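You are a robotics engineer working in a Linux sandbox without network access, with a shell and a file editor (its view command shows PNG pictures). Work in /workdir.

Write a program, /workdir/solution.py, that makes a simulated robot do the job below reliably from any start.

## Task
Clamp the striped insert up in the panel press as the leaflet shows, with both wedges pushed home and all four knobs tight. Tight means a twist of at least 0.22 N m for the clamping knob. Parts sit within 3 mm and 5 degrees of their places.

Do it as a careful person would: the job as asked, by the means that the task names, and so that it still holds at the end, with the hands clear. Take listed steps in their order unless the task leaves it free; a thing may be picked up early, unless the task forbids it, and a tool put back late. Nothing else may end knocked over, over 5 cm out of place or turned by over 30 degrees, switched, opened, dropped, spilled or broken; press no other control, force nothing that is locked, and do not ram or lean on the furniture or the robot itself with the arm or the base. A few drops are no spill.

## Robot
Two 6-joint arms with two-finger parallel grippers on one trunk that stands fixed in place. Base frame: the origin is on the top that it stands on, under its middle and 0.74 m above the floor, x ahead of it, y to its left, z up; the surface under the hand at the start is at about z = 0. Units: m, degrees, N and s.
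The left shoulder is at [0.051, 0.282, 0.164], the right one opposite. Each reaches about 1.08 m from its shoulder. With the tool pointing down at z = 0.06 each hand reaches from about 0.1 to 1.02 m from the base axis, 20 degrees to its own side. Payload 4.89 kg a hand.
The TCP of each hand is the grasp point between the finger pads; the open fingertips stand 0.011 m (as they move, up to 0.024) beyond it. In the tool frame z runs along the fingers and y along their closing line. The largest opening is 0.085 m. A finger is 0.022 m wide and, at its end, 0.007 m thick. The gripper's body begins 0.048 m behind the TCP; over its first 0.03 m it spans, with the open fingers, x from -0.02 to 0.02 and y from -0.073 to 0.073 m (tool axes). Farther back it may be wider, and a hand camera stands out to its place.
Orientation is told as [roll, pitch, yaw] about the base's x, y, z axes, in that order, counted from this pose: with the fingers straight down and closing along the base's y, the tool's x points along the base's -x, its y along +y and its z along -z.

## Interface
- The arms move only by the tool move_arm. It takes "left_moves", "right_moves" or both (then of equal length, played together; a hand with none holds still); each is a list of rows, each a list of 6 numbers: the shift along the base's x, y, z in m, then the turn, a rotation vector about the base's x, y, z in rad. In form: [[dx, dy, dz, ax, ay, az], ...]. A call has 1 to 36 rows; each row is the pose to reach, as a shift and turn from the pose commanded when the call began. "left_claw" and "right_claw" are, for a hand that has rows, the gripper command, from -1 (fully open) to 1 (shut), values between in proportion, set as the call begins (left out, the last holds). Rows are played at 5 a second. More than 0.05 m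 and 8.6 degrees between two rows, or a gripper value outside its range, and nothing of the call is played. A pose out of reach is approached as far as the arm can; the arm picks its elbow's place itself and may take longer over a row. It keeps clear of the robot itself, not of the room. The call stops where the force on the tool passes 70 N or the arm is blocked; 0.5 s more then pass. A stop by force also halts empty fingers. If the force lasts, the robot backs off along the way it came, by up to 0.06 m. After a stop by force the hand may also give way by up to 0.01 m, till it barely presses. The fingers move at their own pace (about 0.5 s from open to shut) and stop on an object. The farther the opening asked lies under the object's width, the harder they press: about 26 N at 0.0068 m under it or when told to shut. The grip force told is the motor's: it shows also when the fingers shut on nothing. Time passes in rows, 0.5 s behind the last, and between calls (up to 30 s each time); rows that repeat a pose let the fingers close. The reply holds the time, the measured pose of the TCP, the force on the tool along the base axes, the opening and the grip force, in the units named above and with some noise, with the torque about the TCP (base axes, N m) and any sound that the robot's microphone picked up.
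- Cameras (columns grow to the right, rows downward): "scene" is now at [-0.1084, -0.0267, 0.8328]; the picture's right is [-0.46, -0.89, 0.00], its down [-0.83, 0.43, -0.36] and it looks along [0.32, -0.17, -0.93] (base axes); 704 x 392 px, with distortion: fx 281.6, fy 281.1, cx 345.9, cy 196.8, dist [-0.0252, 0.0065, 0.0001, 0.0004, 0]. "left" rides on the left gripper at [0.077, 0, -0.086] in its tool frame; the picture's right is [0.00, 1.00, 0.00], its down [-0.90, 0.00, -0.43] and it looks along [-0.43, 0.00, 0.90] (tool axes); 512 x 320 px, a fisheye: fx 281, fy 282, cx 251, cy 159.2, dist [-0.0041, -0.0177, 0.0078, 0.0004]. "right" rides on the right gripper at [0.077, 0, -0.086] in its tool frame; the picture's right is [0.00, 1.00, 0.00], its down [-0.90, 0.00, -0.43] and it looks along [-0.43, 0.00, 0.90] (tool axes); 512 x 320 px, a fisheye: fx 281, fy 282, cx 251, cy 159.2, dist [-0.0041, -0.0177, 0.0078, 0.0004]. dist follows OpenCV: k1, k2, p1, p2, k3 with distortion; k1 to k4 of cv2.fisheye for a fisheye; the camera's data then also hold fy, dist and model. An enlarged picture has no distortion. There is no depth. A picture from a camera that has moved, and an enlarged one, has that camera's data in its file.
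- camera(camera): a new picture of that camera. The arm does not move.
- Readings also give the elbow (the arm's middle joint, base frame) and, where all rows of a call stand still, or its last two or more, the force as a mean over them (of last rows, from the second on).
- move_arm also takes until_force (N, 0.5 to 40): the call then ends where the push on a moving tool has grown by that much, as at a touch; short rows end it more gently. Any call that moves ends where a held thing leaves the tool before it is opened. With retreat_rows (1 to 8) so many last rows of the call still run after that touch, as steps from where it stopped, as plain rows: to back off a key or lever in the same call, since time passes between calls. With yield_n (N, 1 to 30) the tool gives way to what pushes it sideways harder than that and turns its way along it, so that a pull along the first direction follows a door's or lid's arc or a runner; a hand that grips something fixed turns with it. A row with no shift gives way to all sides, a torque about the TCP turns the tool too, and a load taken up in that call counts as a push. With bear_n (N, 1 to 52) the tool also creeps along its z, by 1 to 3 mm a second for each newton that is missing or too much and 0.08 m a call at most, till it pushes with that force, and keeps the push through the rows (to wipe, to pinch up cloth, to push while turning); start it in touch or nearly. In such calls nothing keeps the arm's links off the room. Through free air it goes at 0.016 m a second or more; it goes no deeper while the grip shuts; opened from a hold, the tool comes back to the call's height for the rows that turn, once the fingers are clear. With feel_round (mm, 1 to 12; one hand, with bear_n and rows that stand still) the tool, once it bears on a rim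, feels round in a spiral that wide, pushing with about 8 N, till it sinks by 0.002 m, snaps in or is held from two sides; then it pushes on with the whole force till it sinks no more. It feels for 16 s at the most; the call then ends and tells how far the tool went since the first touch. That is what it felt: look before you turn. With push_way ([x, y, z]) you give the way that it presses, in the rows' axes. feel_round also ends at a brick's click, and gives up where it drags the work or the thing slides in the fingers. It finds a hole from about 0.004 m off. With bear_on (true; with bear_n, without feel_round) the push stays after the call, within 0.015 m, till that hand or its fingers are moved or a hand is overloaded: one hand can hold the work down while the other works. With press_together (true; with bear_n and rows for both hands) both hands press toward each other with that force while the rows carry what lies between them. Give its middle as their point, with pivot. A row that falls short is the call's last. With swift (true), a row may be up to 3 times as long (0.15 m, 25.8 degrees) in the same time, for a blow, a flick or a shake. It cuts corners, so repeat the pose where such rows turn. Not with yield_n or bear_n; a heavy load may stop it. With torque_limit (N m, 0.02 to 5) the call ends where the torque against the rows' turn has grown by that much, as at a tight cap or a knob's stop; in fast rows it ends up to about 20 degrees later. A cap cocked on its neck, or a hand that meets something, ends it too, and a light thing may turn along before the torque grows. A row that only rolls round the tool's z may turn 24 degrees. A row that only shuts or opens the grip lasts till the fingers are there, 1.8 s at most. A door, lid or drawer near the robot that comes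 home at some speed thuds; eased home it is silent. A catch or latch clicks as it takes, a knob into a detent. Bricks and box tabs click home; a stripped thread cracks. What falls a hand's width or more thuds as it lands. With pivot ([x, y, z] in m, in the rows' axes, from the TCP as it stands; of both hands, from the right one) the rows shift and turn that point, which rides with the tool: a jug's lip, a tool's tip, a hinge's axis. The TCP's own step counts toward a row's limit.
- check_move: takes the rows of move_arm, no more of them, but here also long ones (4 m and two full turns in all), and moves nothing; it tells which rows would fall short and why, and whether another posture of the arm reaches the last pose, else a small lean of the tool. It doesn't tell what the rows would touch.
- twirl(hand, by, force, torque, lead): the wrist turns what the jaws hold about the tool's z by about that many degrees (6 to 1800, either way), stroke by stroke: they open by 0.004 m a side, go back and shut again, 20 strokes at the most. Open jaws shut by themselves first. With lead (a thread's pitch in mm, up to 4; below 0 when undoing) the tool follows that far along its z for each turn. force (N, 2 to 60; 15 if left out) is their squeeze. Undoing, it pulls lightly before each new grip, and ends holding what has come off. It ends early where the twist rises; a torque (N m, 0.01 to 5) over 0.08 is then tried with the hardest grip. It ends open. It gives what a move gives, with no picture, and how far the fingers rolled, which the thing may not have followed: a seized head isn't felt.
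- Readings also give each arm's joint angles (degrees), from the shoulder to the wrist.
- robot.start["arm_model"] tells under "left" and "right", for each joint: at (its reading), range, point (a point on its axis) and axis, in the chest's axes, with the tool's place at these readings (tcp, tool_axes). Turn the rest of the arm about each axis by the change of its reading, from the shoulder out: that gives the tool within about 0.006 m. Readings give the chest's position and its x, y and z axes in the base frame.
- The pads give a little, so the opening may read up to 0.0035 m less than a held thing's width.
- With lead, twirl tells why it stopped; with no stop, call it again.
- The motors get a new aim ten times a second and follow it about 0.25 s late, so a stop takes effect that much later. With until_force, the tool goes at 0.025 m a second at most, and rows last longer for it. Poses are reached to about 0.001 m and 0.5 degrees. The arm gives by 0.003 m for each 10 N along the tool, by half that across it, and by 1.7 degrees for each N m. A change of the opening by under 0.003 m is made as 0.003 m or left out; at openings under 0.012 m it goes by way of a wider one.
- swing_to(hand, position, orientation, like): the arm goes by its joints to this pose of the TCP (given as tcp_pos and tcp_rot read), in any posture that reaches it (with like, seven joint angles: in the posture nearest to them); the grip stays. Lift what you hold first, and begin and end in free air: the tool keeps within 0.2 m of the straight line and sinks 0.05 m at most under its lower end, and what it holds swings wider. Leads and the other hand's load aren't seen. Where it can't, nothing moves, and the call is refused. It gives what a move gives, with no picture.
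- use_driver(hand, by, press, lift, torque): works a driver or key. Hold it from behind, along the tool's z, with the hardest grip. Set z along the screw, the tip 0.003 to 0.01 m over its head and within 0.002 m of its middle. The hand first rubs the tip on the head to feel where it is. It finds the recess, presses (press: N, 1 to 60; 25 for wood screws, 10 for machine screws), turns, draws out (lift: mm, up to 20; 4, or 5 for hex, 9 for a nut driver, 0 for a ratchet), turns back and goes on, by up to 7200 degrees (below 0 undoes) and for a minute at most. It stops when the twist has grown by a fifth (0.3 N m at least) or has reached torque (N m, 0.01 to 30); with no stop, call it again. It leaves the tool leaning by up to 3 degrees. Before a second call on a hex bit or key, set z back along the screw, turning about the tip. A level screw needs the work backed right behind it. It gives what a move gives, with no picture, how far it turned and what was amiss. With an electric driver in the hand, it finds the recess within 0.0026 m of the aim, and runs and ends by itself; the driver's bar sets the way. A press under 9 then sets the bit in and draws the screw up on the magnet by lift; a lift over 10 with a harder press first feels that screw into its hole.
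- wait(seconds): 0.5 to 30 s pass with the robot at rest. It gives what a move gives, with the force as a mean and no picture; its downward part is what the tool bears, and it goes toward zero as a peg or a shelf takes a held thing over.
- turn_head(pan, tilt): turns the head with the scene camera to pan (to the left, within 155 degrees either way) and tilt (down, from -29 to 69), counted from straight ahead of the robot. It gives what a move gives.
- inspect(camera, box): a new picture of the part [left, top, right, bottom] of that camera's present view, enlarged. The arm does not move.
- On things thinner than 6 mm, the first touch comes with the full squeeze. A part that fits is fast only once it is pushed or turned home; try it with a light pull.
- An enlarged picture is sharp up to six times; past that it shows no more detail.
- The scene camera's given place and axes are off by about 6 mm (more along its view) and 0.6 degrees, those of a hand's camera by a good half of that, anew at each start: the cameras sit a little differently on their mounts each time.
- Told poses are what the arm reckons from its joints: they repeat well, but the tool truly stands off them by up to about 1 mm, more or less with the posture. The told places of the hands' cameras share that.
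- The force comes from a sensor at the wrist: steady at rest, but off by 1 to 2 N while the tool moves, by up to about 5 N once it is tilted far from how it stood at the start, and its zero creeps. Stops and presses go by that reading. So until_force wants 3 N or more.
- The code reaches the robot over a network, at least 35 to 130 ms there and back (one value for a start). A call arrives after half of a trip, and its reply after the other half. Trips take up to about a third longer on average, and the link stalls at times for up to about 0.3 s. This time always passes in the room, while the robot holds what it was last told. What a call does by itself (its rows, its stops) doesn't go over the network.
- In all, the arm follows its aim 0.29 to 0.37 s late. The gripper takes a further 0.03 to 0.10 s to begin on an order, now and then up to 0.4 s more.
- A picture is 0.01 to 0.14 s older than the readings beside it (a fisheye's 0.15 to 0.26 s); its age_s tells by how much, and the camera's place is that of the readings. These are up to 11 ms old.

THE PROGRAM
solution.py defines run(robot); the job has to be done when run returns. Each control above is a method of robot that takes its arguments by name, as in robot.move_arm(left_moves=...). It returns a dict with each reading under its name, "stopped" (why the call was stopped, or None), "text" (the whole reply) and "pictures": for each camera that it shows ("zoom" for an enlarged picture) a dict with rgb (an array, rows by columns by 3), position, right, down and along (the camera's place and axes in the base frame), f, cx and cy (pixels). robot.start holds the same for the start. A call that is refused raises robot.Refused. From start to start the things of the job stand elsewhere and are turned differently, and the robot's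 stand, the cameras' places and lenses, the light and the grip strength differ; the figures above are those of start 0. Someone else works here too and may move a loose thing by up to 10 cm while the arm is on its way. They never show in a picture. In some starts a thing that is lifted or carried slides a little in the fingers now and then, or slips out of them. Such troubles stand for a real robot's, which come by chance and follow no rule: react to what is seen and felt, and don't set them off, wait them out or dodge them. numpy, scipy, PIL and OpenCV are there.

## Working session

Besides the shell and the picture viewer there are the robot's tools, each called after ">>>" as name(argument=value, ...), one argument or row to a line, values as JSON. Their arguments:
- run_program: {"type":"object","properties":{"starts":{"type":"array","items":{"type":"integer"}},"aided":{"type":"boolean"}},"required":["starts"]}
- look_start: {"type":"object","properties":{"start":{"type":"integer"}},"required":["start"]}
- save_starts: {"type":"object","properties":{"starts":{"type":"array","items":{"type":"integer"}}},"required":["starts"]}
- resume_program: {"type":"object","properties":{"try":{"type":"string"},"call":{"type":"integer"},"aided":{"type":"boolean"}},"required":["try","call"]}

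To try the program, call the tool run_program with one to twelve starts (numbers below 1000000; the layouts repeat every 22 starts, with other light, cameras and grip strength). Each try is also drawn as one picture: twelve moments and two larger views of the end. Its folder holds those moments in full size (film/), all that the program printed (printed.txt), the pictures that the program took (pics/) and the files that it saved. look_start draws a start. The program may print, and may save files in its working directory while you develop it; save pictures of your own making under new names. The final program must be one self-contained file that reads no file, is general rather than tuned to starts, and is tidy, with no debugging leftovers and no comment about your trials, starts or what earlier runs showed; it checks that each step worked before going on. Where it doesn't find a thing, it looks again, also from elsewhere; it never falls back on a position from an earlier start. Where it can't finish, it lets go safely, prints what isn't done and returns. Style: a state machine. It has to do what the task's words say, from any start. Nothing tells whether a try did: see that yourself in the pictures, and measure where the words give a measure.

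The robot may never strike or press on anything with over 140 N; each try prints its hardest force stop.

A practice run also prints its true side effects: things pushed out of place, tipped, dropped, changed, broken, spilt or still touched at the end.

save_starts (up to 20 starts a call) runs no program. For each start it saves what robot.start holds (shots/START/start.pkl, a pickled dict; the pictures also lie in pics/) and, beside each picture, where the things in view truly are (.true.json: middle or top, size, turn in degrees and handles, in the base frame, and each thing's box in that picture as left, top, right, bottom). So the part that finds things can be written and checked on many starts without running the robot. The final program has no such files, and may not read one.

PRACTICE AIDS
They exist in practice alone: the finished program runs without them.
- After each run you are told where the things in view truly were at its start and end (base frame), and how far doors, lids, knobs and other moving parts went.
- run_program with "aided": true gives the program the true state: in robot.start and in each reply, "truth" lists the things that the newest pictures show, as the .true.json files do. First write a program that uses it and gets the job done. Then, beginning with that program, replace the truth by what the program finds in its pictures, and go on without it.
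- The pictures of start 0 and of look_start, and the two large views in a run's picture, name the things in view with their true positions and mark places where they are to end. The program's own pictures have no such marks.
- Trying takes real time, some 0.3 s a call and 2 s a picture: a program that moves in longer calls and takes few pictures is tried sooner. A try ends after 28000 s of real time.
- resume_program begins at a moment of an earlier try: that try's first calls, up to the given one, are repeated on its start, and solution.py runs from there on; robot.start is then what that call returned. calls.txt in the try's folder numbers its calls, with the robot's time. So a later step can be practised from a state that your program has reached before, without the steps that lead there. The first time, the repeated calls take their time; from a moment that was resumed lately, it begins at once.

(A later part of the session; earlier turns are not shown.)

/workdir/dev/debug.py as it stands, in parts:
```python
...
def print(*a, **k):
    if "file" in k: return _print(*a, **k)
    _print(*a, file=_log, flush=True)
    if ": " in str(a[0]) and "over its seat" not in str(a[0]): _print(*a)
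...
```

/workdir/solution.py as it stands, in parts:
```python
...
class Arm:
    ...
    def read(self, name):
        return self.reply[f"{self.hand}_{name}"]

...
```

View /workdir/runs/043_start242/film.png

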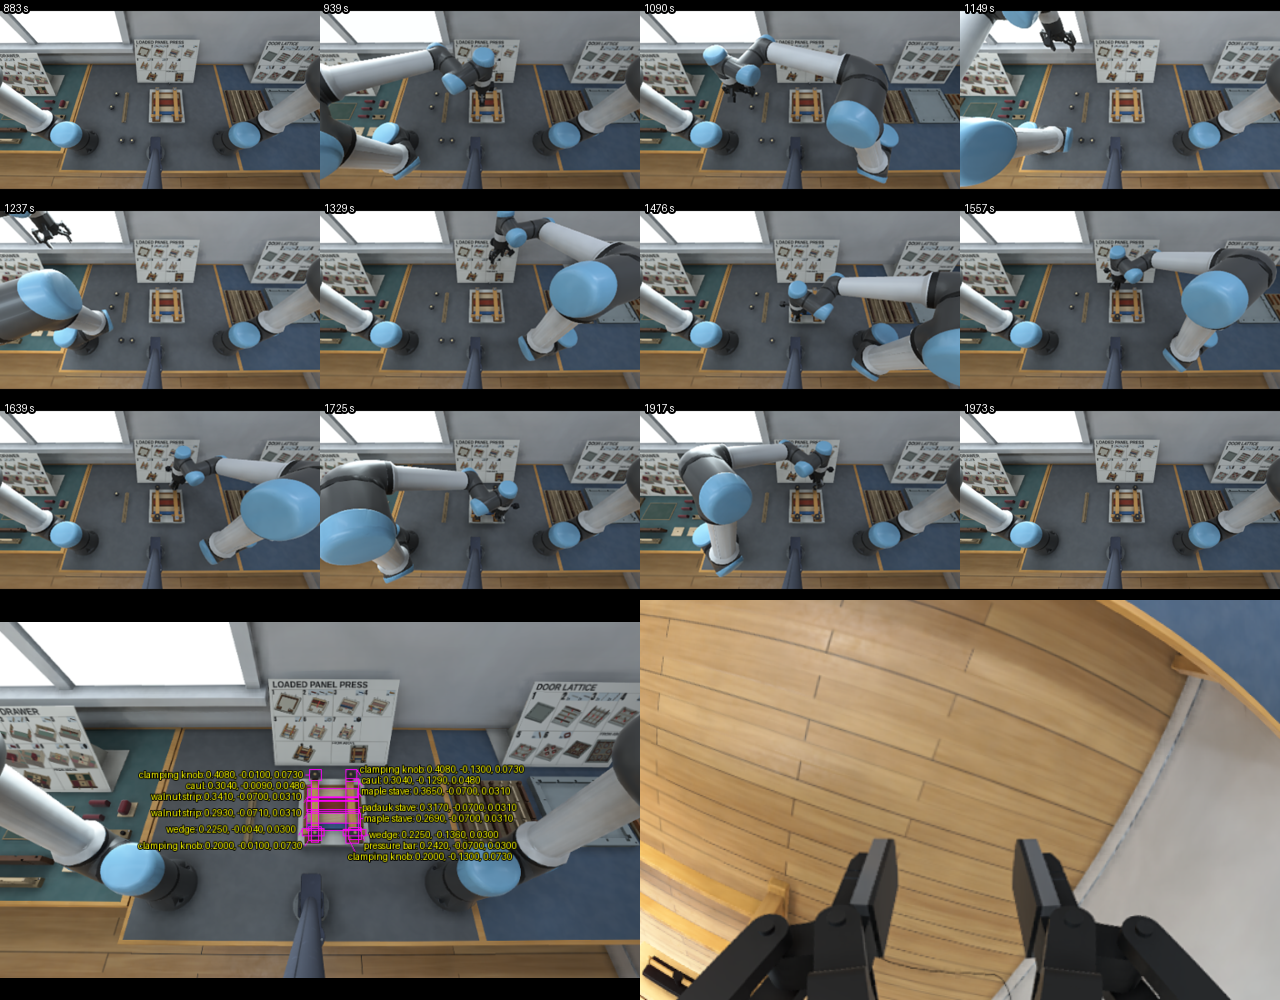

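>>> run_program(
  starts=[1000,1001,1002,1003,1004,1005,1006,1007,1008,1009,1010,1011],
)

```text
start 1000: the program ran to its end; ended at 1349 s after 709 calls; force stops 0; side effects: none; picture: runs/044_start1000/film.png
truly, at the start (base frame, m): maple stave middle [0.149, -0.29, 0.007], turned 90.0 degrees; walnut strip middle [0.233, -0.399, 0.007], turned 76.0 degrees; padauk stave middle [0.303, -0.361, 0.007], turned -83.0 degrees; walnut strip middle [0.382, -0.387, 0.007], turned -78.0 degrees; maple stave middle [0.452, -0.214, 0.007], turned -86.0 degrees; pressure bar middle [0.568, -0.393, 0.006], turned -17.0 degrees; wedge middle [0.41, 0.033, 0.006], turned 89.0 degrees; caul middle [0.219, 0.037, 0.01], turned -85.0 degrees; wedge middle [0.318, 0.239, 0.006], turned 171.0 degrees; caul middle [0.316, 0.103, 0.01], turned -92.0 degrees; thick washer middle [0.202, 0.159, 0.013], turned -97.0 degrees; thick washer middle [0.27, 0.158, 0.013], turned -90.0 degrees; thick washer middle [0.328, 0.155, 0.013], turned -89.0 degrees; thick washer middle [0.386, 0.158, 0.013], turned -85.0 degrees; clamping knob middle [0.057, 0.201, 0.012], turned -71.0 degrees; clamping knob middle [0.284, 0.293, 0.012], turned 162.0 degrees
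truly, at the end (base frame, m): maple stave middle [0.269, -0.12, 0.031], turned 90.0 degrees; walnut strip middle [0.293, -0.12, 0.031], turned 90.0 degrees; padauk stave middle [0.317, -0.12, 0.031], turned -90.0 degrees; walnut strip middle [0.341, -0.121, 0.031], turned -90.0 degrees; maple stave middle [0.365, -0.12, 0.031], turned -90.0 degrees; pressure bar middle [0.242, -0.12, 0.03], turned 90.0 degrees; wedge middle [0.224, -0.054, 0.03], turned 94.0 degrees; caul middle [0.304, -0.179, 0.048], turned -90.0 degrees; wedge middle [0.224, -0.186, 0.03], turned -94.0 degrees; caul middle [0.305, -0.06, 0.048], turned -90.0 degrees; thick washer middle [0.2, -0.06, 0.059], turned -91.0 degrees; thick washer middle [0.2, -0.18, 0.059], turned -87.0 degrees; thick washer middle [0.409, -0.06, 0.059], turned -102.0 degrees; clamping knob middle [0.2, -0.18, 0.073], turned -170.0 degrees; clamping knob middle [0.408, -0.18, 0.073], turned -162.0 degrees; clamping knob middle [0.2, -0.06, 0.073], turned -163.0 degrees
seat: the maple stave has tipped in the fingers
Done: the insert is clamped up in the press.

start 1001: the program ran to its end; ended at 1296 s after 698 calls; force stops 0; side effects: none; picture: runs/044_start1001/film.png
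truly, at the start (base frame, m): maple stave middle [0.174, -0.324, 0.007], turned -85.0 degrees; walnut strip middle [0.243, -0.387, 0.007], turned -87.0 degrees; padauk stave middle [0.296, -0.409, 0.007], turned -87.0 degrees; walnut strip middle [0.345, -0.448, 0.007], turned -85.0 degrees; maple stave middle [0.404, -0.417, 0.007], turned 88.0 degrees; pressure bar middle [0.541, -0.438, 0.006], turned 13.0 degrees; wedge middle [0.486, 0.132, 0.006], turned 32.0 degrees; caul middle [0.207, 0.023, 0.01], turned -81.0 degrees; wedge middle [0.449, 0.279, 0.006], turned 62.0 degrees; caul middle [0.271, 0.099, 0.01], turned -93.0 degrees; thick washer middle [0.215, 0.156, 0.013], turned -84.0 degrees; thick washer middle [0.265, 0.16, 0.013], turned -92.0 degrees; thick washer middle [0.33, 0.158, 0.013], turned -90.0 degrees; thick washer middle [0.39, 0.158, 0.013], turned -90.0 degrees; clamping knob middle [0.209, 0.313, 0.012], turned 111.0 degrees; clamping knob middle [0.111, 0.166, 0.012], turned 147.0 degrees
truly, at the end (base frame, m): maple stave middle [0.269, -0.12, 0.031], turned -90.0 degrees; walnut strip middle [0.293, -0.119, 0.031], turned -90.0 degrees; padauk stave middle [0.317, -0.12, 0.031], turned -90.0 degrees; walnut strip middle [0.341, -0.119, 0.031], turned -90.0 degrees; maple stave middle [0.365, -0.119, 0.031], turned 90.0 degrees; pressure bar middle [0.242, -0.12, 0.03], turned 90.0 degrees; wedge middle [0.225, -0.054, 0.03], turned 94.0 degrees; caul middle [0.305, -0.179, 0.048], turned -90.0 degrees; wedge middle [0.224, -0.186, 0.03], turned -94.0 degrees; caul middle [0.304, -0.06, 0.048], turned -90.0 degrees; thick washer middle [0.2, -0.059, 0.059], turned -6.0 degrees; thick washer middle [0.2, -0.18, 0.059], turned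 -134.0 degrees; thick washer middle [0.408, -0.059, 0.059], turned -88.0 degrees; thick washer middle [0.408, -0.18, 0.059], turned -102.0 degrees; clamping knob middle [0.408, -0.06, 0.073], turned 26.0 degrees; clamping knob middle [0.2, -0.18, 0.073], turned -153.0 degrees
pick: the hand was stopped: stopped in row 4 (left hand): the held thing left the tool; the commanded pose is now the measured one
Done: the insert is clamped up in the press.

start 1002: the program ran to its end; ended at 1299 s after 690 calls; force stops 0; side effects: none; picture: runs/044_start1002/film.png
truly, at the start (base frame, m): maple stave middle [0.072, -0.164, 0.007], turned -84.0 degrees; walnut strip middle [0.207, -0.321, 0.007], turned 108.0 degrees; padauk stave middle [0.313, -0.323, 0.007], turned -94.0 degrees; walnut strip middle [0.363, -0.274, 0.007], turned -92.0 degrees; maple stave middle [0.416, -0.295, 0.007], turned -91.0 degrees; pressure bar middle [0.467, -0.143, 0.006], turned -88.0 degrees; wedge middle [0.454, 0.0, 0.006], turned 86.0 degrees; caul middle [0.287, 0.086, 0.01], turned -87.0 degrees; wedge middle [0.299, 0.306, 0.006], turned 98.0 degrees; caul middle [0.264, 0.145, 0.01], turned -89.0 degrees; thick washer middle [0.21, 0.208, 0.013], turned -90.0 degrees; thick washer middle [0.284, 0.21, 0.013], turned -88.0 degrees; thick washer middle [0.332, 0.208, 0.013], turned -95.0 degrees; thick washer middle [0.39, 0.208, 0.013], turned -90.0 degrees; clamping knob middle [0.405, 0.325, 0.012], turned -122.0 degrees; clamping knob middle [0.141, 0.198, 0.012], turned -107.0 degrees
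truly, at the end (base frame, m): maple stave middle [0.269, -0.07, 0.031], turned -90.0 degrees; walnut strip middle [0.293, -0.07, 0.031], turned 90.0 degrees; padauk stave middle [0.317, -0.07, 0.031], turned -90.0 degrees; walnut strip middle [0.341, -0.07, 0.031], turned -90.0 degrees; maple stave middle [0.365, -0.07, 0.031], turned -90.0 degrees; pressure bar middle [0.242, -0.07, 0.03], turned -90.0 degrees; wedge middle [0.225, -0.136, 0.03], turned -94.0 degrees; caul middle [0.305, -0.13, 0.048], turned -90.0 degrees; wedge middle [0.224, -0.003, 0.03], turned 94.0 degrees; caul middle [0.304, -0.01, 0.048], turned -90.0 degrees; thick washer middle [0.2, -0.13, 0.059], turned -91.0 degrees; thick washer middle [0.2, -0.009, 0.059], turned -103.0 degrees; thick washer middle [0.408, -0.13, 0.059], turned -97.0 degrees; thick washer middle [0.408, -0.01, 0.059], turned -120.0 degrees; clamping knob middle [0.2, -0.01, 0.073], turned -138.0 degrees; clamping knob middle [0.408, -0.01, 0.073], turned -145.0 degrees
pick: the fingers didn't shut on the padauk stave
close_in: there is no room to take the knob
Done: the insert is clamped up in the press.

start 1003: the program ran to its end; ended at 1304 s after 678 calls; force stops 0; side effects: none; picture: runs/044_start1003/film.png
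truly, at the start (base frame, m): maple stave middle [0.201, -0.389, 0.007], turned -87.0 degrees; walnut strip middle [0.133, -0.258, 0.007], turned 105.0 degrees; padauk stave middle [0.285, -0.383, 0.007], turned -102.0 degrees; walnut strip middle [0.348, -0.344, 0.007], turned -88.0 degrees; maple stave middle [0.415, -0.407, 0.007], turned -92.0 degrees; pressure bar middle [0.525, -0.447, 0.006], turned 85.0 degrees; wedge middle [0.503, 0.281, 0.006], turned -143.0 degrees; caul middle [0.322, 0.041, 0.01], turned -98.0 degrees; wedge middle [0.362, 0.248, 0.006], turned 94.0 degrees; caul middle [0.31, 0.102, 0.01], turned -91.0 degrees; thick washer middle [0.219, 0.157, 0.013], turned -94.0 degrees; thick washer middle [0.27, 0.158, 0.013], turned -90.0 degrees; thick washer middle [0.32, 0.161, 0.013], turned -90.0 degrees; thick washer middle [0.39, 0.158, 0.013], turned -90.0 degrees; clamping knob middle [0.114, 0.024, 0.012], turned -36.0 degrees; clamping knob middle [0.392, 0.351, 0.012], turned -40.0 degrees
truly, at the end (base frame, m): maple stave middle [0.269, -0.12, 0.031], turned -90.0 degrees; walnut strip middle [0.293, -0.119, 0.031], turned 90.0 degrees; padauk stave middle [0.317, -0.119, 0.031], turned -90.0 degrees; walnut strip middle [0.341, -0.119, 0.031], turned -90.0 degrees; maple stave middle [0.365, -0.119, 0.031], turned -90.0 degrees; pressure bar middle [0.242, -0.119, 0.03], turned 90.0 degrees; wedge middle [0.224, -0.186, 0.03], turned -94.0 degrees; caul middle [0.303, -0.06, 0.048], turned -90.0 degrees; wedge middle [0.224, -0.054, 0.03], turned 94.0 degrees; caul middle [0.304, -0.18, 0.048], turned -90.0 degrees; thick washer middle [0.2, -0.18, 0.059], turned -94.0 degrees; thick washer middle [0.408, -0.181, 0.059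], turned -88.0 degrees; thick washer middle [0.2, -0.059, 0.059], turned -88.0 degrees; thick washer middle [0.408, -0.06, 0.059], turned -87.0 degrees; clamping knob middle [0.408, -0.18, 0.073], turned -41.0 degrees; clamping knob middle [0.2, -0.18, 0.073], turned 6.0 degrees
Done: the insert is clamped up in the press.

start 1004: the program ran to its end; ended at 1728 s after 786 calls; force stops 0; side effects: none; picture: runs/044_start1004/film.png
truly, at the start (base frame, m): maple stave middle [0.107, -0.224, 0.007], turned -28.0 degrees; walnut strip middle [0.25, -0.332, 0.007], turned -83.0 degrees; padauk stave middle [0.312, -0.275, 0.007], turned -88.0 degrees; walnut strip middle [0.362, -0.302, 0.007], turned -85.0 degrees; maple stave middle [0.419, -0.292, 0.007], turned -83.0 degrees; pressure bar middle [0.474, -0.302, 0.006], turned -90.0 degrees; wedge middle [0.467, 0.262, 0.006], turned -119.0 degrees; caul middle [0.301, 0.078, 0.01], turned -93.0 degrees; wedge middle [0.281, 0.386, 0.006], turned -159.0 degrees; caul middle [0.281, 0.161, 0.01], turned -92.0 degrees; thick washer middle [0.21, 0.208, 0.013], turned -90.0 degrees; thick washer middle [0.27, 0.208, 0.013], turned -90.0 degrees; thick washer middle [0.33, 0.208, 0.013], turned -90.0 degrees; thick washer middle [0.401, 0.211, 0.013], turned -92.0 degrees; clamping knob middle [0.12, -0.04, 0.012], turned 165.0 degrees; clamping knob middle [0.457, 0.174, 0.012], turned 82.0 degrees
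truly, at the end (base frame, m): maple stave middle [0.269, -0.071, 0.031], turned -90.0 degrees; walnut strip middle [0.293, -0.07, 0.031], turned -90.0 degrees; padauk stave middle [0.317, -0.07, 0.031], turned -90.0 degrees; walnut strip middle [0.341, -0.07, 0.031], turned -90.0 degrees; maple stave middle [0.365, -0.069, 0.031], turned -90.0 degrees; pressure bar middle [0.242, -0.069, 0.03], turned -90.0 degrees; wedge middle [0.224, -0.136, 0.03], turned -94.0 degrees; caul middle [0.305, -0.129, 0.048], turned -90.0 degrees; wedge middle [0.224, -0.003, 0.03], turned 94.0 degrees; caul middle [0.304, -0.01, 0.048], turned -90.0 degrees; thick washer middle [0.2, -0.129, 0.059], turned -89.0 degrees; thick washer middle [0.2, -0.01, 0.059], turned -89.0 degrees; thick washer middle [0.408, -0.01, 0.059], turned -77.0 degrees; thick washer middle [0.408, -0.131, 0.059], turned -91.0 degrees; clamping knob middle [0.2, -0.13, 0.073], turned 172.0 degrees; clamping knob middle [0.408, -0.01, 0.073], turned 35.0 degrees
carry: the arm was stopped on its way: stopped in row 7 (right hand): the held thing left the tool; the commanded pose is now the measured one
approach: the wedge isn't where it was seen
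approach: the wedge isn't where it was seen
Done: the insert is clamped up in the press.

start 1005: the program ran to its end; ended at 1437 s after 725 calls; force stops 0; side effects: none; picture: runs/044_start1005/film.png
truly, at the start (base frame, m): maple stave middle [0.122, -0.227, 0.007], turned -31.0 degrees; walnut strip middle [0.238, -0.398, 0.007], turned -100.0 degrees; padauk stave middle [0.31, -0.344, 0.007], turned -94.0 degrees; walnut strip middle [0.372, -0.343, 0.007], turned -83.0 degrees; maple stave middle [0.426, -0.32, 0.007], turned -91.0 degrees; pressure bar middle [0.474, -0.352, 0.006], turned -90.0 degrees; wedge middle [0.57, 0.221, 0.006], turned -103.0 degrees; caul middle [0.283, 0.028, 0.01], turned 94.0 degrees; wedge middle [0.465, 0.223, 0.006], turned -121.0 degrees; caul middle [0.317, 0.093, 0.01], turned -87.0 degrees; thick washer middle [0.204, 0.157, 0.013], turned -82.0 degrees; thick washer middle [0.281, 0.157, 0.013], turned -93.0 degrees; thick washer middle [0.328, 0.146, 0.008], turned -90.0 degrees; thick washer middle [0.39, 0.158, 0.013], turned -90.0 degrees; clamping knob middle [0.213, 0.24, 0.012], turned 26.0 degrees; clamping knob middle [0.327, 0.213, 0.012], turned -158.0 degrees
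truly, at the end (base frame, m): maple stave middle [0.365, -0.12, 0.031], turned -90.0 degrees; walnut strip middle [0.293, -0.12, 0.031], turned -90.0 degrees; padauk stave middle [0.317, -0.12, 0.031], turned -90.0 degrees; walnut strip middle [0.341, -0.119, 0.031], turned -90.0 degrees; maple stave middle [0.269, -0.12, 0.031], turned -90.0 degrees; pressure bar middle [0.242, -0.12, 0.03], turned -90.0 degrees; wedge middle [0.225, -0.054, 0.03], turned 94.0 degrees; caul middle [0.304, -0.18, 0.048], turned 90.0 degrees; wedge middle [0.224, -0.186, 0.03], turned -94.0 degrees; caul middle [0.304, -0.06, 0.048], turned -90.0 degrees; thick washer middle [0.2, -0.059, 0.059], turned -77.0 degrees; thick washer middle [0.407, -0.06, 0.059], turned -95.0 degrees; thick washer middle [0.2, -0.18, 0.059], turned 2.0 degrees; thick washer middle [0.407, -0.18, 0.059], turned -92.0 degrees; clamping knob middle [0.2, -0.18, 0.073], turned 23.0 degrees; clamping knob middle [0.2, -0.06, 0.073], turned -122.0 degrees
carry: the arm was stopped on its way: stopped in row 11 (left hand): the held thing left the tool; the commanded pose is now the measured one
approach: the washer isn't where it was seen
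Done: the insert is clamped up in the press.

start 1006: the program ran to its end; ended at 1470 s after 739 calls; force stops 0; side effects: none; picture: runs/044_start1006/film.png
truly, at the start (base frame, m): maple stave middle [0.128, -0.279, 0.007], turned 97.0 degrees; walnut strip middle [0.202, -0.276, 0.007], turned -86.0 degrees; padauk stave middle [0.254, -0.352, 0.007], turned -94.0 degrees; walnut strip middle [0.313, -0.302, 0.007], turned -90.0 degrees; maple stave middle [0.361, -0.274, 0.007], turned -92.0 degrees; pressure bar middle [0.407, -0.335, 0.006], turned -90.0 degrees; wedge middle [0.26, 0.142, 0.006], turned 140.0 degrees; caul middle [0.259, 0.08, 0.01], turned -91.0 degrees; wedge middle [0.148, 0.289, 0.006], turned -130.0 degrees; caul middle [0.038, 0.179, 0.01], turned 15.0 degrees; thick washer middle [0.166, 0.206, 0.013], turned -87.0 degrees; thick washer middle [0.22, 0.208, 0.013], turned -90.0 degrees; thick washer middle [0.279, 0.205, 0.013], turned -89.0 degrees; thick washer middle [0.35, 0.206, 0.013], turned -93.0 degrees; clamping knob middle [0.306, 0.355, 0.012], turned 61.0 degrees; clamping knob middle [0.345, 0.283, 0.012], turned -28.0 degrees
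truly, at the end (base frame, m): maple stave middle [0.219, -0.07, 0.031], turned 90.0 degrees; walnut strip middle [0.243, -0.07, 0.031], turned -90.0 degrees; padauk stave middle [0.267, -0.07, 0.031], turned -90.0 degrees; walnut strip middle [0.291, -0.069, 0.031], turned -90.0 degrees; maple stave middle [0.315, -0.069, 0.031], turned -90.0 degrees; pressure bar middle [0.192, -0.07, 0.03], turned -90.0 degrees; wedge middle [0.174, -0.004, 0.03], turned 94.0 degrees; caul middle [0.254, -0.01, 0.048], turned -90.0 degrees; wedge middle [0.174, -0.136, 0.03], turned -94.0 degrees; caul middle [0.254, -0.13, 0.048], turned -90.0 degrees; thick washer middle [0.15, -0.129, 0.059], turned -85.0 degrees; thick washer middle [0.15, -0.009, 0.059], turned -79.0 degrees; thick washer middle [0.358, -0.13, 0.059], turned -86.0 degrees; thick washer middle [0.357, -0.01, 0.059], turned -91.0 degrees; clamping knob middle [0.15, -0.13, 0.073], turned 62.0 degrees; clamping knob middle [0.358, -0.01, 0.073], turned -94.0 degrees
pick: the walnut strip doesn't show in the hand as it should
put_aside: the arm was stopped on its way: stopped in row 12 (right hand): the held thing left the tool; the commanded pose is now the measured one
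seat: the maple stave doesn't show in the hand as it should
Done: the insert is clamped up in the press.

start 1007: the program ran to its end; ended at 1439 s after 736 calls; force stops 0; side effects: none; picture: runs/044_start1007/film.png
truly, at the start (base frame, m): maple stave middle [0.049, -0.237, 0.007], turned -159.0 degrees; walnut strip middle [0.203, -0.34, 0.007], turned -100.0 degrees; padauk stave middle [0.456, -0.141, 0.007], turned -90.0 degrees; walnut strip middle [0.32, -0.314, 0.007], turned -118.0 degrees; maple stave middle [0.413, -0.362, 0.007], turned -91.0 degrees; pressure bar middle [0.441, -0.507, 0.006], turned 170.0 degrees; wedge middle [0.592, 0.156, 0.006], turned -154.0 degrees; caul middle [0.275, 0.018, 0.01], turned 94.0 degrees; wedge middle [0.305, 0.32, 0.006], turned 110.0 degrees; caul middle [0.312, 0.095, 0.01], turned -82.0 degrees; thick washer middle [0.212, 0.161, 0.013], turned -94.0 degrees; thick washer middle [0.276, 0.156, 0.013], turned -88.0 degrees; thick washer middle [0.33, 0.158, 0.013], turned -90.0 degrees; thick washer middle [0.383, 0.157, 0.013], turned -84.0 degrees; clamping knob middle [0.015, 0.215, 0.012], turned 174.0 degrees; clamping knob middle [0.065, 0.071, 0.012], turned 168.0 degrees
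truly, at the end (base frame, m): maple stave middle [0.269, -0.121, 0.031], turned -90.0 degrees; walnut strip middle [0.293, -0.12, 0.031], turned -90.0 degrees; padauk stave middle [0.317, -0.12, 0.031], turned -90.0 degrees; walnut strip middle [0.341, -0.12, 0.031], turned -90.0 degrees; maple stave middle [0.365, -0.119, 0.031], turned -90.0 degrees; pressure bar middle [0.242, -0.119, 0.03], turned -90.0 degrees; wedge middle [0.224, -0.187, 0.03], turned -94.0 degrees; caul middle [0.304, -0.18, 0.048], turned 90.0 degrees; wedge middle [0.224, -0.054, 0.03], turned 94.0 degrees; caul middle [0.304, -0.06, 0.048], turned -90.0 degrees; thick washer middle [0.2, -0.059, 0.059], turned -95.0 degrees; thick washer middle [0.2, -0.18, 0.059], turned 17.0 degrees; thick washer middle [0.408, -0.06, 0.059], turned -91.0 degrees; thick washer middle [0.407, -0.18, 0.059], turned -84.0 degrees; clamping knob middle [0.2, -0.06, 0.073], turned -140.0 degrees; clamping knob middle [0.2, -0.18, 0.073], turned 53.0 degrees
approach: the wedge isn't where it was seen
Done: the insert is clamped up in the press.

start 1008: the program ran to its end; ended at 1743 s after 829 calls; force stops 0; side effects: none; picture: runs/044_start1008/film.png
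truly, at the start (base frame, m): maple stave middle [0.141, -0.211, 0.007], turned 110.0 degrees; walnut strip middle [0.266, -0.401, 0.007], turned 90.0 degrees; padauk stave middle [0.309, -0.352, 0.007], turned -90.0 degrees; walnut strip middle [0.354, -0.341, 0.007], turned -90.0 degrees; maple stave middle [0.417, -0.352, 0.007], turned -90.0 degrees; pressure bar middle [0.521, -0.449, 0.006], turned -130.0 degrees; wedge middle [0.367, 0.219, 0.006], turned -150.0 degrees; caul middle [0.269, 0.016, 0.01], turned -90.0 degrees; wedge middle [0.233, 0.338, 0.006], turned 78.0 degrees; caul middle [0.27, 0.089, 0.01], turned 89.0 degrees; thick washer middle [0.199, 0.158, 0.013], turned -95.0 degrees; thick washer middle [0.265, 0.157, 0.013], turned -95.0 degrees; thick washer middle [0.341, 0.159, 0.013], turned -86.0 degrees; thick washer middle [0.395, 0.158, 0.013], turned -85.0 degrees; clamping knob middle [0.109, 0.186, 0.012], turned -88.0 degrees; clamping knob middle [0.071, 0.083, 0.012], turned 142.0 degrees
truly, at the end (base frame, m): maple stave middle [0.269, -0.12, 0.031], turned 90.0 degrees; walnut strip middle [0.293, -0.12, 0.031], turned 90.0 degrees; padauk stave middle [0.317, -0.12, 0.031], turned -90.0 degrees; walnut strip middle [0.341, -0.119, 0.031], turned -90.0 degrees; maple stave middle [0.365, -0.12, 0.031], turned -90.0 degrees; pressure bar middle [0.242, -0.12, 0.03], turned -90.0 degrees; wedge middle [0.224, -0.054, 0.03], turned 94.0 degrees; caul middle [0.304, -0.18, 0.048], turned -90.0 degrees; wedge middle [0.224, -0.187, 0.03], turned -94.0 degrees; caul middle [0.304, -0.06, 0.048], turned 90.0 degrees; thick washer middle [0.408, -0.18, 0.059], turned -97.0 degrees; thick washer middle [0.201, -0.059, 0.059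], turned -97.0 degrees; thick washer middle [0.2, -0.18, 0.059], turned -132.0 degrees; thick washer middle [0.407, -0.06, 0.059], turned -114.0 degrees; clamping knob middle [0.2, -0.18, 0.073], turned 125.0 degrees; clamping knob middle [0.408, -0.06, 0.073], turned 140.0 degrees
approach: the wedge isn't where it was seen
approach: the wedge isn't where it was seen
Done: the insert is clamped up in the press.

start 1009: the program ran to its end; ended at 1345 s after 693 calls; force stops 0; side effects: none; picture: runs/044_start1009/film.png
truly, at the start (base frame, m): maple stave middle [0.059, -0.273, 0.007], turned -139.0 degrees; walnut strip middle [0.223, -0.392, 0.007], turned -77.0 degrees; padauk stave middle [0.31, -0.337, 0.007], turned -94.0 degrees; walnut strip middle [0.357, -0.333, 0.007], turned -89.0 degrees; maple stave middle [0.409, -0.386, 0.007], turned -93.0 degrees; pressure bar middle [0.542, -0.429, 0.006], turned 34.0 degrees; wedge middle [0.08, 0.059, 0.006], turned -83.0 degrees; caul middle [0.255, 0.014, 0.01], turned -89.0 degrees; wedge middle [0.469, 0.221, 0.006], turned -147.0 degrees; caul middle [0.306, 0.069, 0.01], turned -95.0 degrees; thick washer middle [0.21, 0.158, 0.013], turned -90.0 degrees; thick washer middle [0.27, 0.158, 0.013], turned -90.0 degrees; thick washer middle [0.33, 0.158, 0.013], turned -90.0 degrees; thick washer middle [0.375, 0.161, 0.013], turned -89.0 degrees; clamping knob middle [0.136, 0.276, 0.012], turned 175.0 degrees; clamping knob middle [0.569, 0.257, 0.012], turned 45.0 degrees
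truly, at the end (base frame, m): maple stave middle [0.269, -0.12, 0.031], turned -90.0 degrees; walnut strip middle [0.293, -0.12, 0.031], turned -90.0 degrees; padauk stave middle [0.317, -0.12, 0.031], turned -90.0 degrees; walnut strip middle [0.341, -0.12, 0.031], turned -90.0 degrees; maple stave middle [0.365, -0.119, 0.031], turned -90.0 degrees; pressure bar middle [0.242, -0.12, 0.03], turned 90.0 degrees; wedge middle [0.224, -0.187, 0.03], turned -94.0 degrees; caul middle [0.304, -0.18, 0.048], turned -90.0 degrees; wedge middle [0.224, -0.054, 0.03], turned 94.0 degrees; caul middle [0.304, -0.06, 0.048], turned -90.0 degrees; thick washer middle [0.2, -0.059, 0.059], turned -13.0 degrees; thick washer middle [0.408, -0.06, 0.059], turned -91.0 degrees; thick washer middle [0.408, -0.18, 0.059], turned -92.0 degrees; thick washer middle [0.2, -0.179, 0.059], turned -102.0 degrees; clamping knob middle [0.408, -0.06, 0.073], turned 26.0 degrees; clamping knob middle [0.408, -0.18, 0.073], turned -46.0 degrees
seat: the maple stave doesn't show in the hand as it should
Done: the insert is clamped up in the press.

start 1010: the program ran to its end; ended at 1250 s after 679 calls; force stops 0; side effects: none; picture: runs/044_start1010/film.png
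truly, at the start (base frame, m): maple stave middle [0.194, -0.348, 0.007], turned -93.0 degrees; walnut strip middle [0.013, -0.233, 0.007], turned 92.0 degrees; padauk stave middle [0.268, -0.412, 0.007], turned -93.0 degrees; walnut strip middle [0.359, -0.38, 0.007], turned -88.0 degrees; maple stave middle [0.414, -0.372, 0.007], turned -92.0 degrees; pressure bar middle [0.463, -0.375, 0.006], turned -87.0 degrees; wedge middle [0.476, 0.155, 0.006], turned -71.0 degrees; caul middle [0.364, 0.033, 0.01], turned -100.0 degrees; wedge middle [0.558, 0.157, 0.006], turned 69.0 degrees; caul middle [0.309, 0.11, 0.01], turned -89.0 degrees; thick washer middle [0.212, 0.161, 0.013], turned -95.0 degrees; thick washer middle [0.264, 0.159, 0.013], turned -84.0 degrees; thick washer middle [0.33, 0.158, 0.013], turned -90.0 degrees; thick washer middle [0.39, 0.158, 0.013], turned -90.0 degrees; clamping knob middle [0.099, 0.084, 0.012], turned -113.0 degrees; clamping knob middle [0.406, 0.242, 0.012], turned -39.0 degrees
truly, at the end (base frame, m): maple stave middle [0.269, -0.12, 0.031], turned -90.0 degrees; walnut strip middle [0.293, -0.12, 0.031], turned 90.0 degrees; padauk stave middle [0.317, -0.12, 0.031], turned -90.0 degrees; walnut strip middle [0.341, -0.12, 0.031], turned -90.0 degrees; maple stave middle [0.365, -0.12, 0.031], turned -90.0 degrees; pressure bar middle [0.242, -0.12, 0.03], turned -90.0 degrees; wedge middle [0.225, -0.054, 0.03], turned 94.0 degrees; caul middle [0.304, -0.06, 0.048], turned -90.0 degrees; wedge middle [0.224, -0.187, 0.03], turned -94.0 degrees; caul middle [0.304, -0.18, 0.048], turned -90.0 degrees; thick washer middle [0.2, -0.18, 0.059], turned -97.0 degrees; thick washer middle [0.408, -0.18, 0.059],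 turned -86.0 degrees; thick washer middle [0.2, -0.059, 0.059], turned -87.0 degrees; thick washer middle [0.408, -0.06, 0.059], turned -88.0 degrees; clamping knob middle [0.2, -0.18, 0.073], turned 22.0 degrees; clamping knob middle [0.408, -0.06, 0.073], turned -143.0 degrees
pick: the hand was stopped: stopped in row 4 (left hand): the held thing left the tool; the commanded pose is now the measured one
Done: the insert is clamped up in the press.

start 1011: the program ran to its end; ended at 1424 s after 787 calls; force stops 0; side effects: none; picture: runs/044_start1011/film.png
truly, at the start (base frame, m): maple stave middle [0.093, -0.276, 0.007], turned 18.0 degrees; walnut strip middle [0.205, -0.302, 0.007], turned -90.0 degrees; padauk stave middle [0.249, -0.286, 0.007], turned -91.0 degrees; walnut strip middle [0.316, -0.358, 0.007], turned -91.0 degrees; maple stave middle [0.371, -0.315, 0.007], turned -87.0 degrees; pressure bar middle [0.497, -0.385, 0.006], turned -145.0 degrees; wedge middle [0.52, 0.249, 0.006], turned -64.0 degrees; caul middle [0.252, 0.076, 0.01], turned -83.0 degrees; wedge middle [0.296, 0.4, 0.006], turned -118.0 degrees; caul middle [0.193, 0.146, 0.01], turned -85.0 degrees; thick washer middle [0.165, 0.207, 0.013], turned -96.0 degrees; thick washer middle [0.22, 0.208, 0.013], turned -90.0 degrees; thick washer middle [0.261, 0.211, 0.013], turned -92.0 degrees; thick washer middle [0.34, 0.208, 0.013], turned -90.0 degrees; clamping knob middle [0.049, 0.209, 0.012], turned 22.0 degrees; clamping knob middle [0.166, 0.357, 0.012], turned -121.0 degrees
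truly, at the end (base frame, m): maple stave middle [0.219, -0.07, 0.031], turned 90.0 degrees; walnut strip middle [0.243, -0.07, 0.031], turned -90.0 degrees; padauk stave middle [0.267, -0.07, 0.031], turned -90.0 degrees; walnut strip middle [0.291, -0.07, 0.031], turned -90.0 degrees; maple stave middle [0.315, -0.07, 0.031], turned -90.0 degrees; pressure bar middle [0.192, -0.07, 0.03], turned -90.0 degrees; wedge middle [0.175, -0.136, 0.03], turned -94.0 degrees; caul middle [0.254, -0.13, 0.048], turned -90.0 degrees; wedge middle [0.174, -0.004, 0.03], turned 94.0 degrees; caul middle [0.254, -0.01, 0.048], turned -90.0 degrees; thick washer middle [0.15, -0.13, 0.059], turned -96.0 degrees; thick washer middle [0.358, -0.13, 0.059], turned -92.0 degrees; thick washer middle [0.15, -0.009, 0.059], turned 12.0 degrees; thick washer middle [0.358, -0.01, 0.059], turned -91.0 degrees; clamping knob middle [0.15, -0.01, 0.073], turned 76.0 degrees; clamping knob middle [0.358, -0.13, 0.073], turned 88.0 degrees
pick: the hand was stopped: stopped in row 4 (right hand): the held thing left the tool; the commanded pose is now the measured one
approach: the knob isn't where it was seen
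Done: the insert is clamped up in the press.
```

```bash
cd /workdir && cmp solution.py solution_v25.py && echo same; ls runs/044_start1000 runs/044_start1000/film; python3 - <<'EOF'
from PIL import Image
import glob
for f in sorted(glob.glob('/workdir/runs/044_start1000/film/*'))[-3:]:
    try: print(f, Image.open(f).size)
    except Exception as e: print(f)
EOF
ls runs/044_start1000/pics | tail -8; tail -12 runs/044_start1000/calls.txt
```

```text
same
runs/044_start1000:
calls.txt
film
film.png
pics
printed.txt
solution.py

runs/044_start1000/film:
00_0s.png
01_49s.png
02_126s.png
03_161s.png
04_234s.png
05_326s.png
06_461s.png
07_637s.png
08_874s.png
09_1025s.png
10_1201s.png
11_1349s.png
/workdir/runs/044_start1000/film/09_1025s.png (640, 400)
/workdir/runs/044_start1000/film/10_1201s.png (640, 400)
/workdir/runs/044_start1000/film/11_1349s.png (640, 400)
633_zoom.json
633_zoom.png
637_zoom.json
637_zoom.png
639_zoom.json
639_zoom.png
666_zoom.json
666_zoom.png
698 1321.8 s move_arm
699 1322.0 s check_move
700 1325.3 s move_arm
701 1327.6 s move_arm
702 1328.7 s move_arm
703 1330.2 s move_arm
704 1331.1 s move_arm
705 1332.9 s move_arm
706 1334.4 s move_arm
707 1340.7 s move_arm
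708 1348.4 s move_arm
709 1349.3 s move_arm
```

```bash
cd /workdir && cat > dev/ends.py <<'EOF'
# python3 dev/ends.py RUN OUT: the press in the last film moment of every try, enlarged
import sys,glob
from PIL import Image, ImageDraw
ds=sorted(glob.glob(f'/workdir/runs/{sys.argv[1]}_start*'))
W,H=400,300
im=Image.new('RGB',(4*W,H*((len(ds)+3)//4)))
for i,d in enumerate(ds):
    a=Image.open(sorted(glob.glob(d+'/film/*.png'))[-1]).convert('RGB')
    t=a.crop((200,110,460,305)).resize((W,H),Image.LANCZOS)
    ImageDraw.Draw(t).text((4,4),d.split('_')[-1],fill=(255,255,0))
    im.paste(t,(W*(i%4),H*(i//4)))
im.save(sys.argv[2])
EOF
python3 dev/ends.py 044 /tmp/ends044.png
```

```text
(no output)
```

View /tmp/ends044.png

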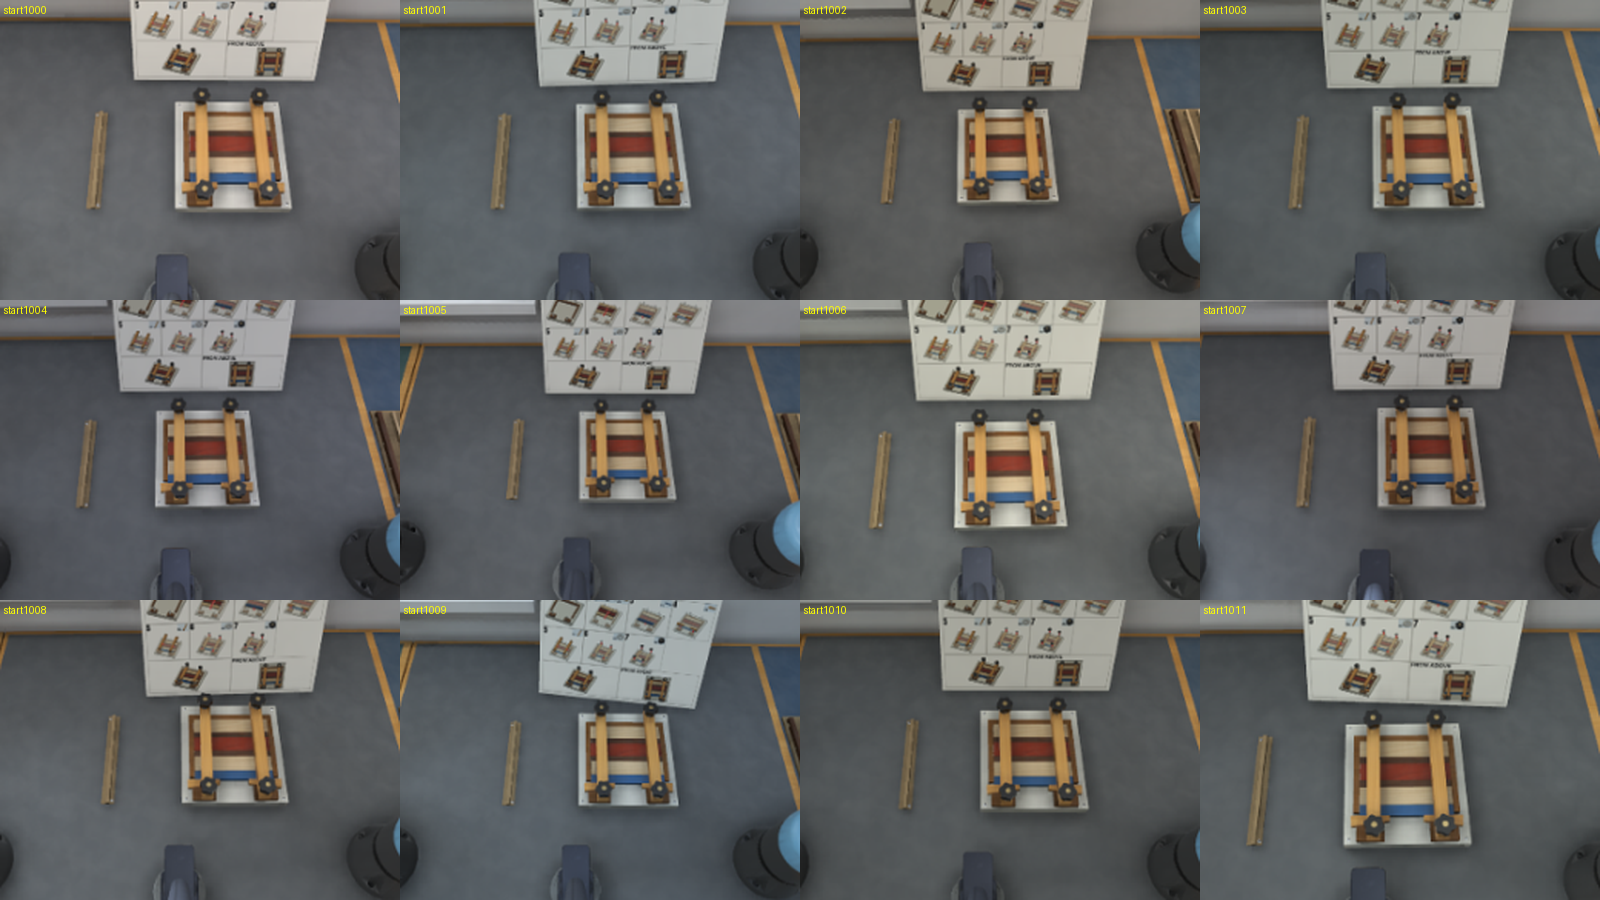

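```bash
cd /workdir && python3 dev/lint.py; sed -n 1,40p solution.py; echo ...; grep -n "#" solution.py | grep -v "^\S*\s*# --" | head -30; echo "--- suspicious:"; grep -n -i -E "truth|open\(|pickle|debug|trial|earlier run|start [0-9]|\.save|imwrite|imread|np\.load|TODO|import " solution.py; echo "--- prints:"; grep -n "print(" solution.py
```

```text
2308 lines; long: []
"""Load the panel press as its leaflet shows and clamp it up."""
import copy
import itertools
import math
from dataclasses import dataclass, field

import cv2
import numpy as np
from scipy import ndimage, optimize
from scipy.spatial.distance import cdist
from scipy.spatial.transform import Rotation

HANDS = ("left", "right")


class Trouble(Exception):
    """A step did not go as it should."""


def wrap(angle, period=360.0):
    return (angle + period / 2) % period - period / 2


def turn_z(yaw):
    c, s = math.cos(math.radians(yaw)), math.sin(math.radians(yaw))
    return np.array([[c, -s, 0.0], [s, c, 0.0], [0.0, 0.0, 1.0]])


def to_world(frame, points):
    """Points of a level frame (x, y, yaw), 2-D or 3-D, in the base frame."""
    points = np.asarray(points, float)
    n = points.shape[-1]
    return points @ turn_z(frame[2])[:n, :n].T + np.array([frame[0], frame[1], 0.0])[:n]


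def to_local(frame, points):
    points = np.asarray(points, float)
    n = points.shape[-1]
    return (points - np.array([frame[0], frame[1], 0.0])[:n]) @ turn_z(frame[2])[:n, :n]

...
227:# The press. Its frame lies on the bench amid the four studs, x towards the back fence.
246:# The leaflet: an A3 card that leans back from its foot.
252:# The robot's camera post: its round foot, its bracket and its column.
256:# The wall and the window's sill and frame on it, counted from the bench's back edge behind the press.
--- suspicious:
2:import copy
3:import itertools
4:import math
5:from dataclasses import dataclass, field
7:import cv2
8:import numpy as np
9:from scipy import ndimage, optimize
10:from scipy.spatial.distance import cdist
11:from scipy.spatial.transform import Rotation
1077:        trial = first + change * spread
1078:        points = posed(trial, PRESS_EDGES.points)
1079:        return np.concatenate([change, *(0.2 * (view.project(points, trial[6:]) - seen).ravel()
--- prints:
1746:                print(f"{state.__name__}: {trouble}")
2150:        print("Not done: " + "; ".join(undone) if undone else "Done: the insert is clamped up in the press.")
```

```bash
cd /workdir && python3 - <<'EOF'
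import ast
t=ast.parse(open('solution.py').read())
for n in ast.walk(t):
    if isinstance(n,(ast.FunctionDef,ast.ClassDef)):
        d=ast.get_docstring(n)
        if d and '\n' in d: print(n.name,':',' '.join(d.split()))
EOF
cat runs/044_start10*/printed.txt | sort | uniq -c | sort -rn | cut -c1-170
```

```text
Edges : Points on the edges of a model, with level normals that point out of the material. A solid edge is a mere crease where both of its faces show. A plain model has one colour throughout. The screen is a body of the model that may hide its other edges.
View : An enlarged picture. mount (shift in m, turn in degrees) corrects the camera's told place. cast is the colour that the camera gives to grey.
fit_held : The part in the hand, from a view told in the hand's level frame; None if it doesn't show there. Of fits that are about as good the one that strays least is taken. An end that was measured before keeps its place unless it has clearly slid, since the fence's edge may lie right behind it.
find_mount : The fit of the press and of a hand camera's mount, from views of the press from several sides, or None. Each view is fitted alone first; the mount is what makes these fits agree.
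Grip : A way to set the hand on something. load is the part in the hand's level frame. shift is a way to drag the part. A hand that stoops comes down where the drag ends, and goes in low from there.
holds : Places of the hand in a part's level frame, each with a cost. They keep a long part's end under the camera, and the top of a tumbled knob facing it.
space_to_lean : The clearance of a hand that leans along this frame's x with its fingers on the bench; 0 if the arm can't. The wrist has to stay out of the back of the neighbours' benches, where their leaflets stand.
pick : Take the part and lift it. One that lay aslant or tumbled is laid down level first. The fingers feel for what a flat washer lies on and shut only a little on it, or they would ride up over it.
seat : Lower the load into its place. A washer is let go just over the caul, which a push there would tip, and the bar just over the plate, since only the very fingertip fits in between it and the staves.
search : Find a missing part again: near where it was, on the press, in a new overview, then all over the bench. Every other time the overview is left out, in case it misleads.
     12 Done: the insert is clamped up in the press.
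      5 approach: the wedge isn't where it was seen
      2 seat: the maple stave doesn't show in the hand as it should
      2 pick: the hand was stopped: stopped in row 4 (left hand): the held thing left the tool; the commanded pose is now the measured one
      1 seat: the maple stave has tipped in the fingers
      1 put_aside: the arm was stopped on its way: stopped in row 12 (right hand): the held thing left the tool; the commanded pose is now the measured one
      1 pick: the walnut strip doesn't show in the hand as it should
      1 pick: the hand was stopped: stopped in row 4 (right hand): the held thing left the tool; the commanded pose is now the measured one
      1 pick: the fingers didn't shut on the padauk stave
      1 close_in: there is no room to take the knob
      1 carry: the arm was stopped on its way: stopped in row 7 (right hand): the held thing left the tool; the commanded pose is now the measured one
      1 carry: the arm was stopped on its way: stopped in row 11 (left hand): the held thing left the tool; the commanded pose is now the measured one
      1 approach: the washer isn't where it was seen
      1 approach: the knob isn't where it was seen
```

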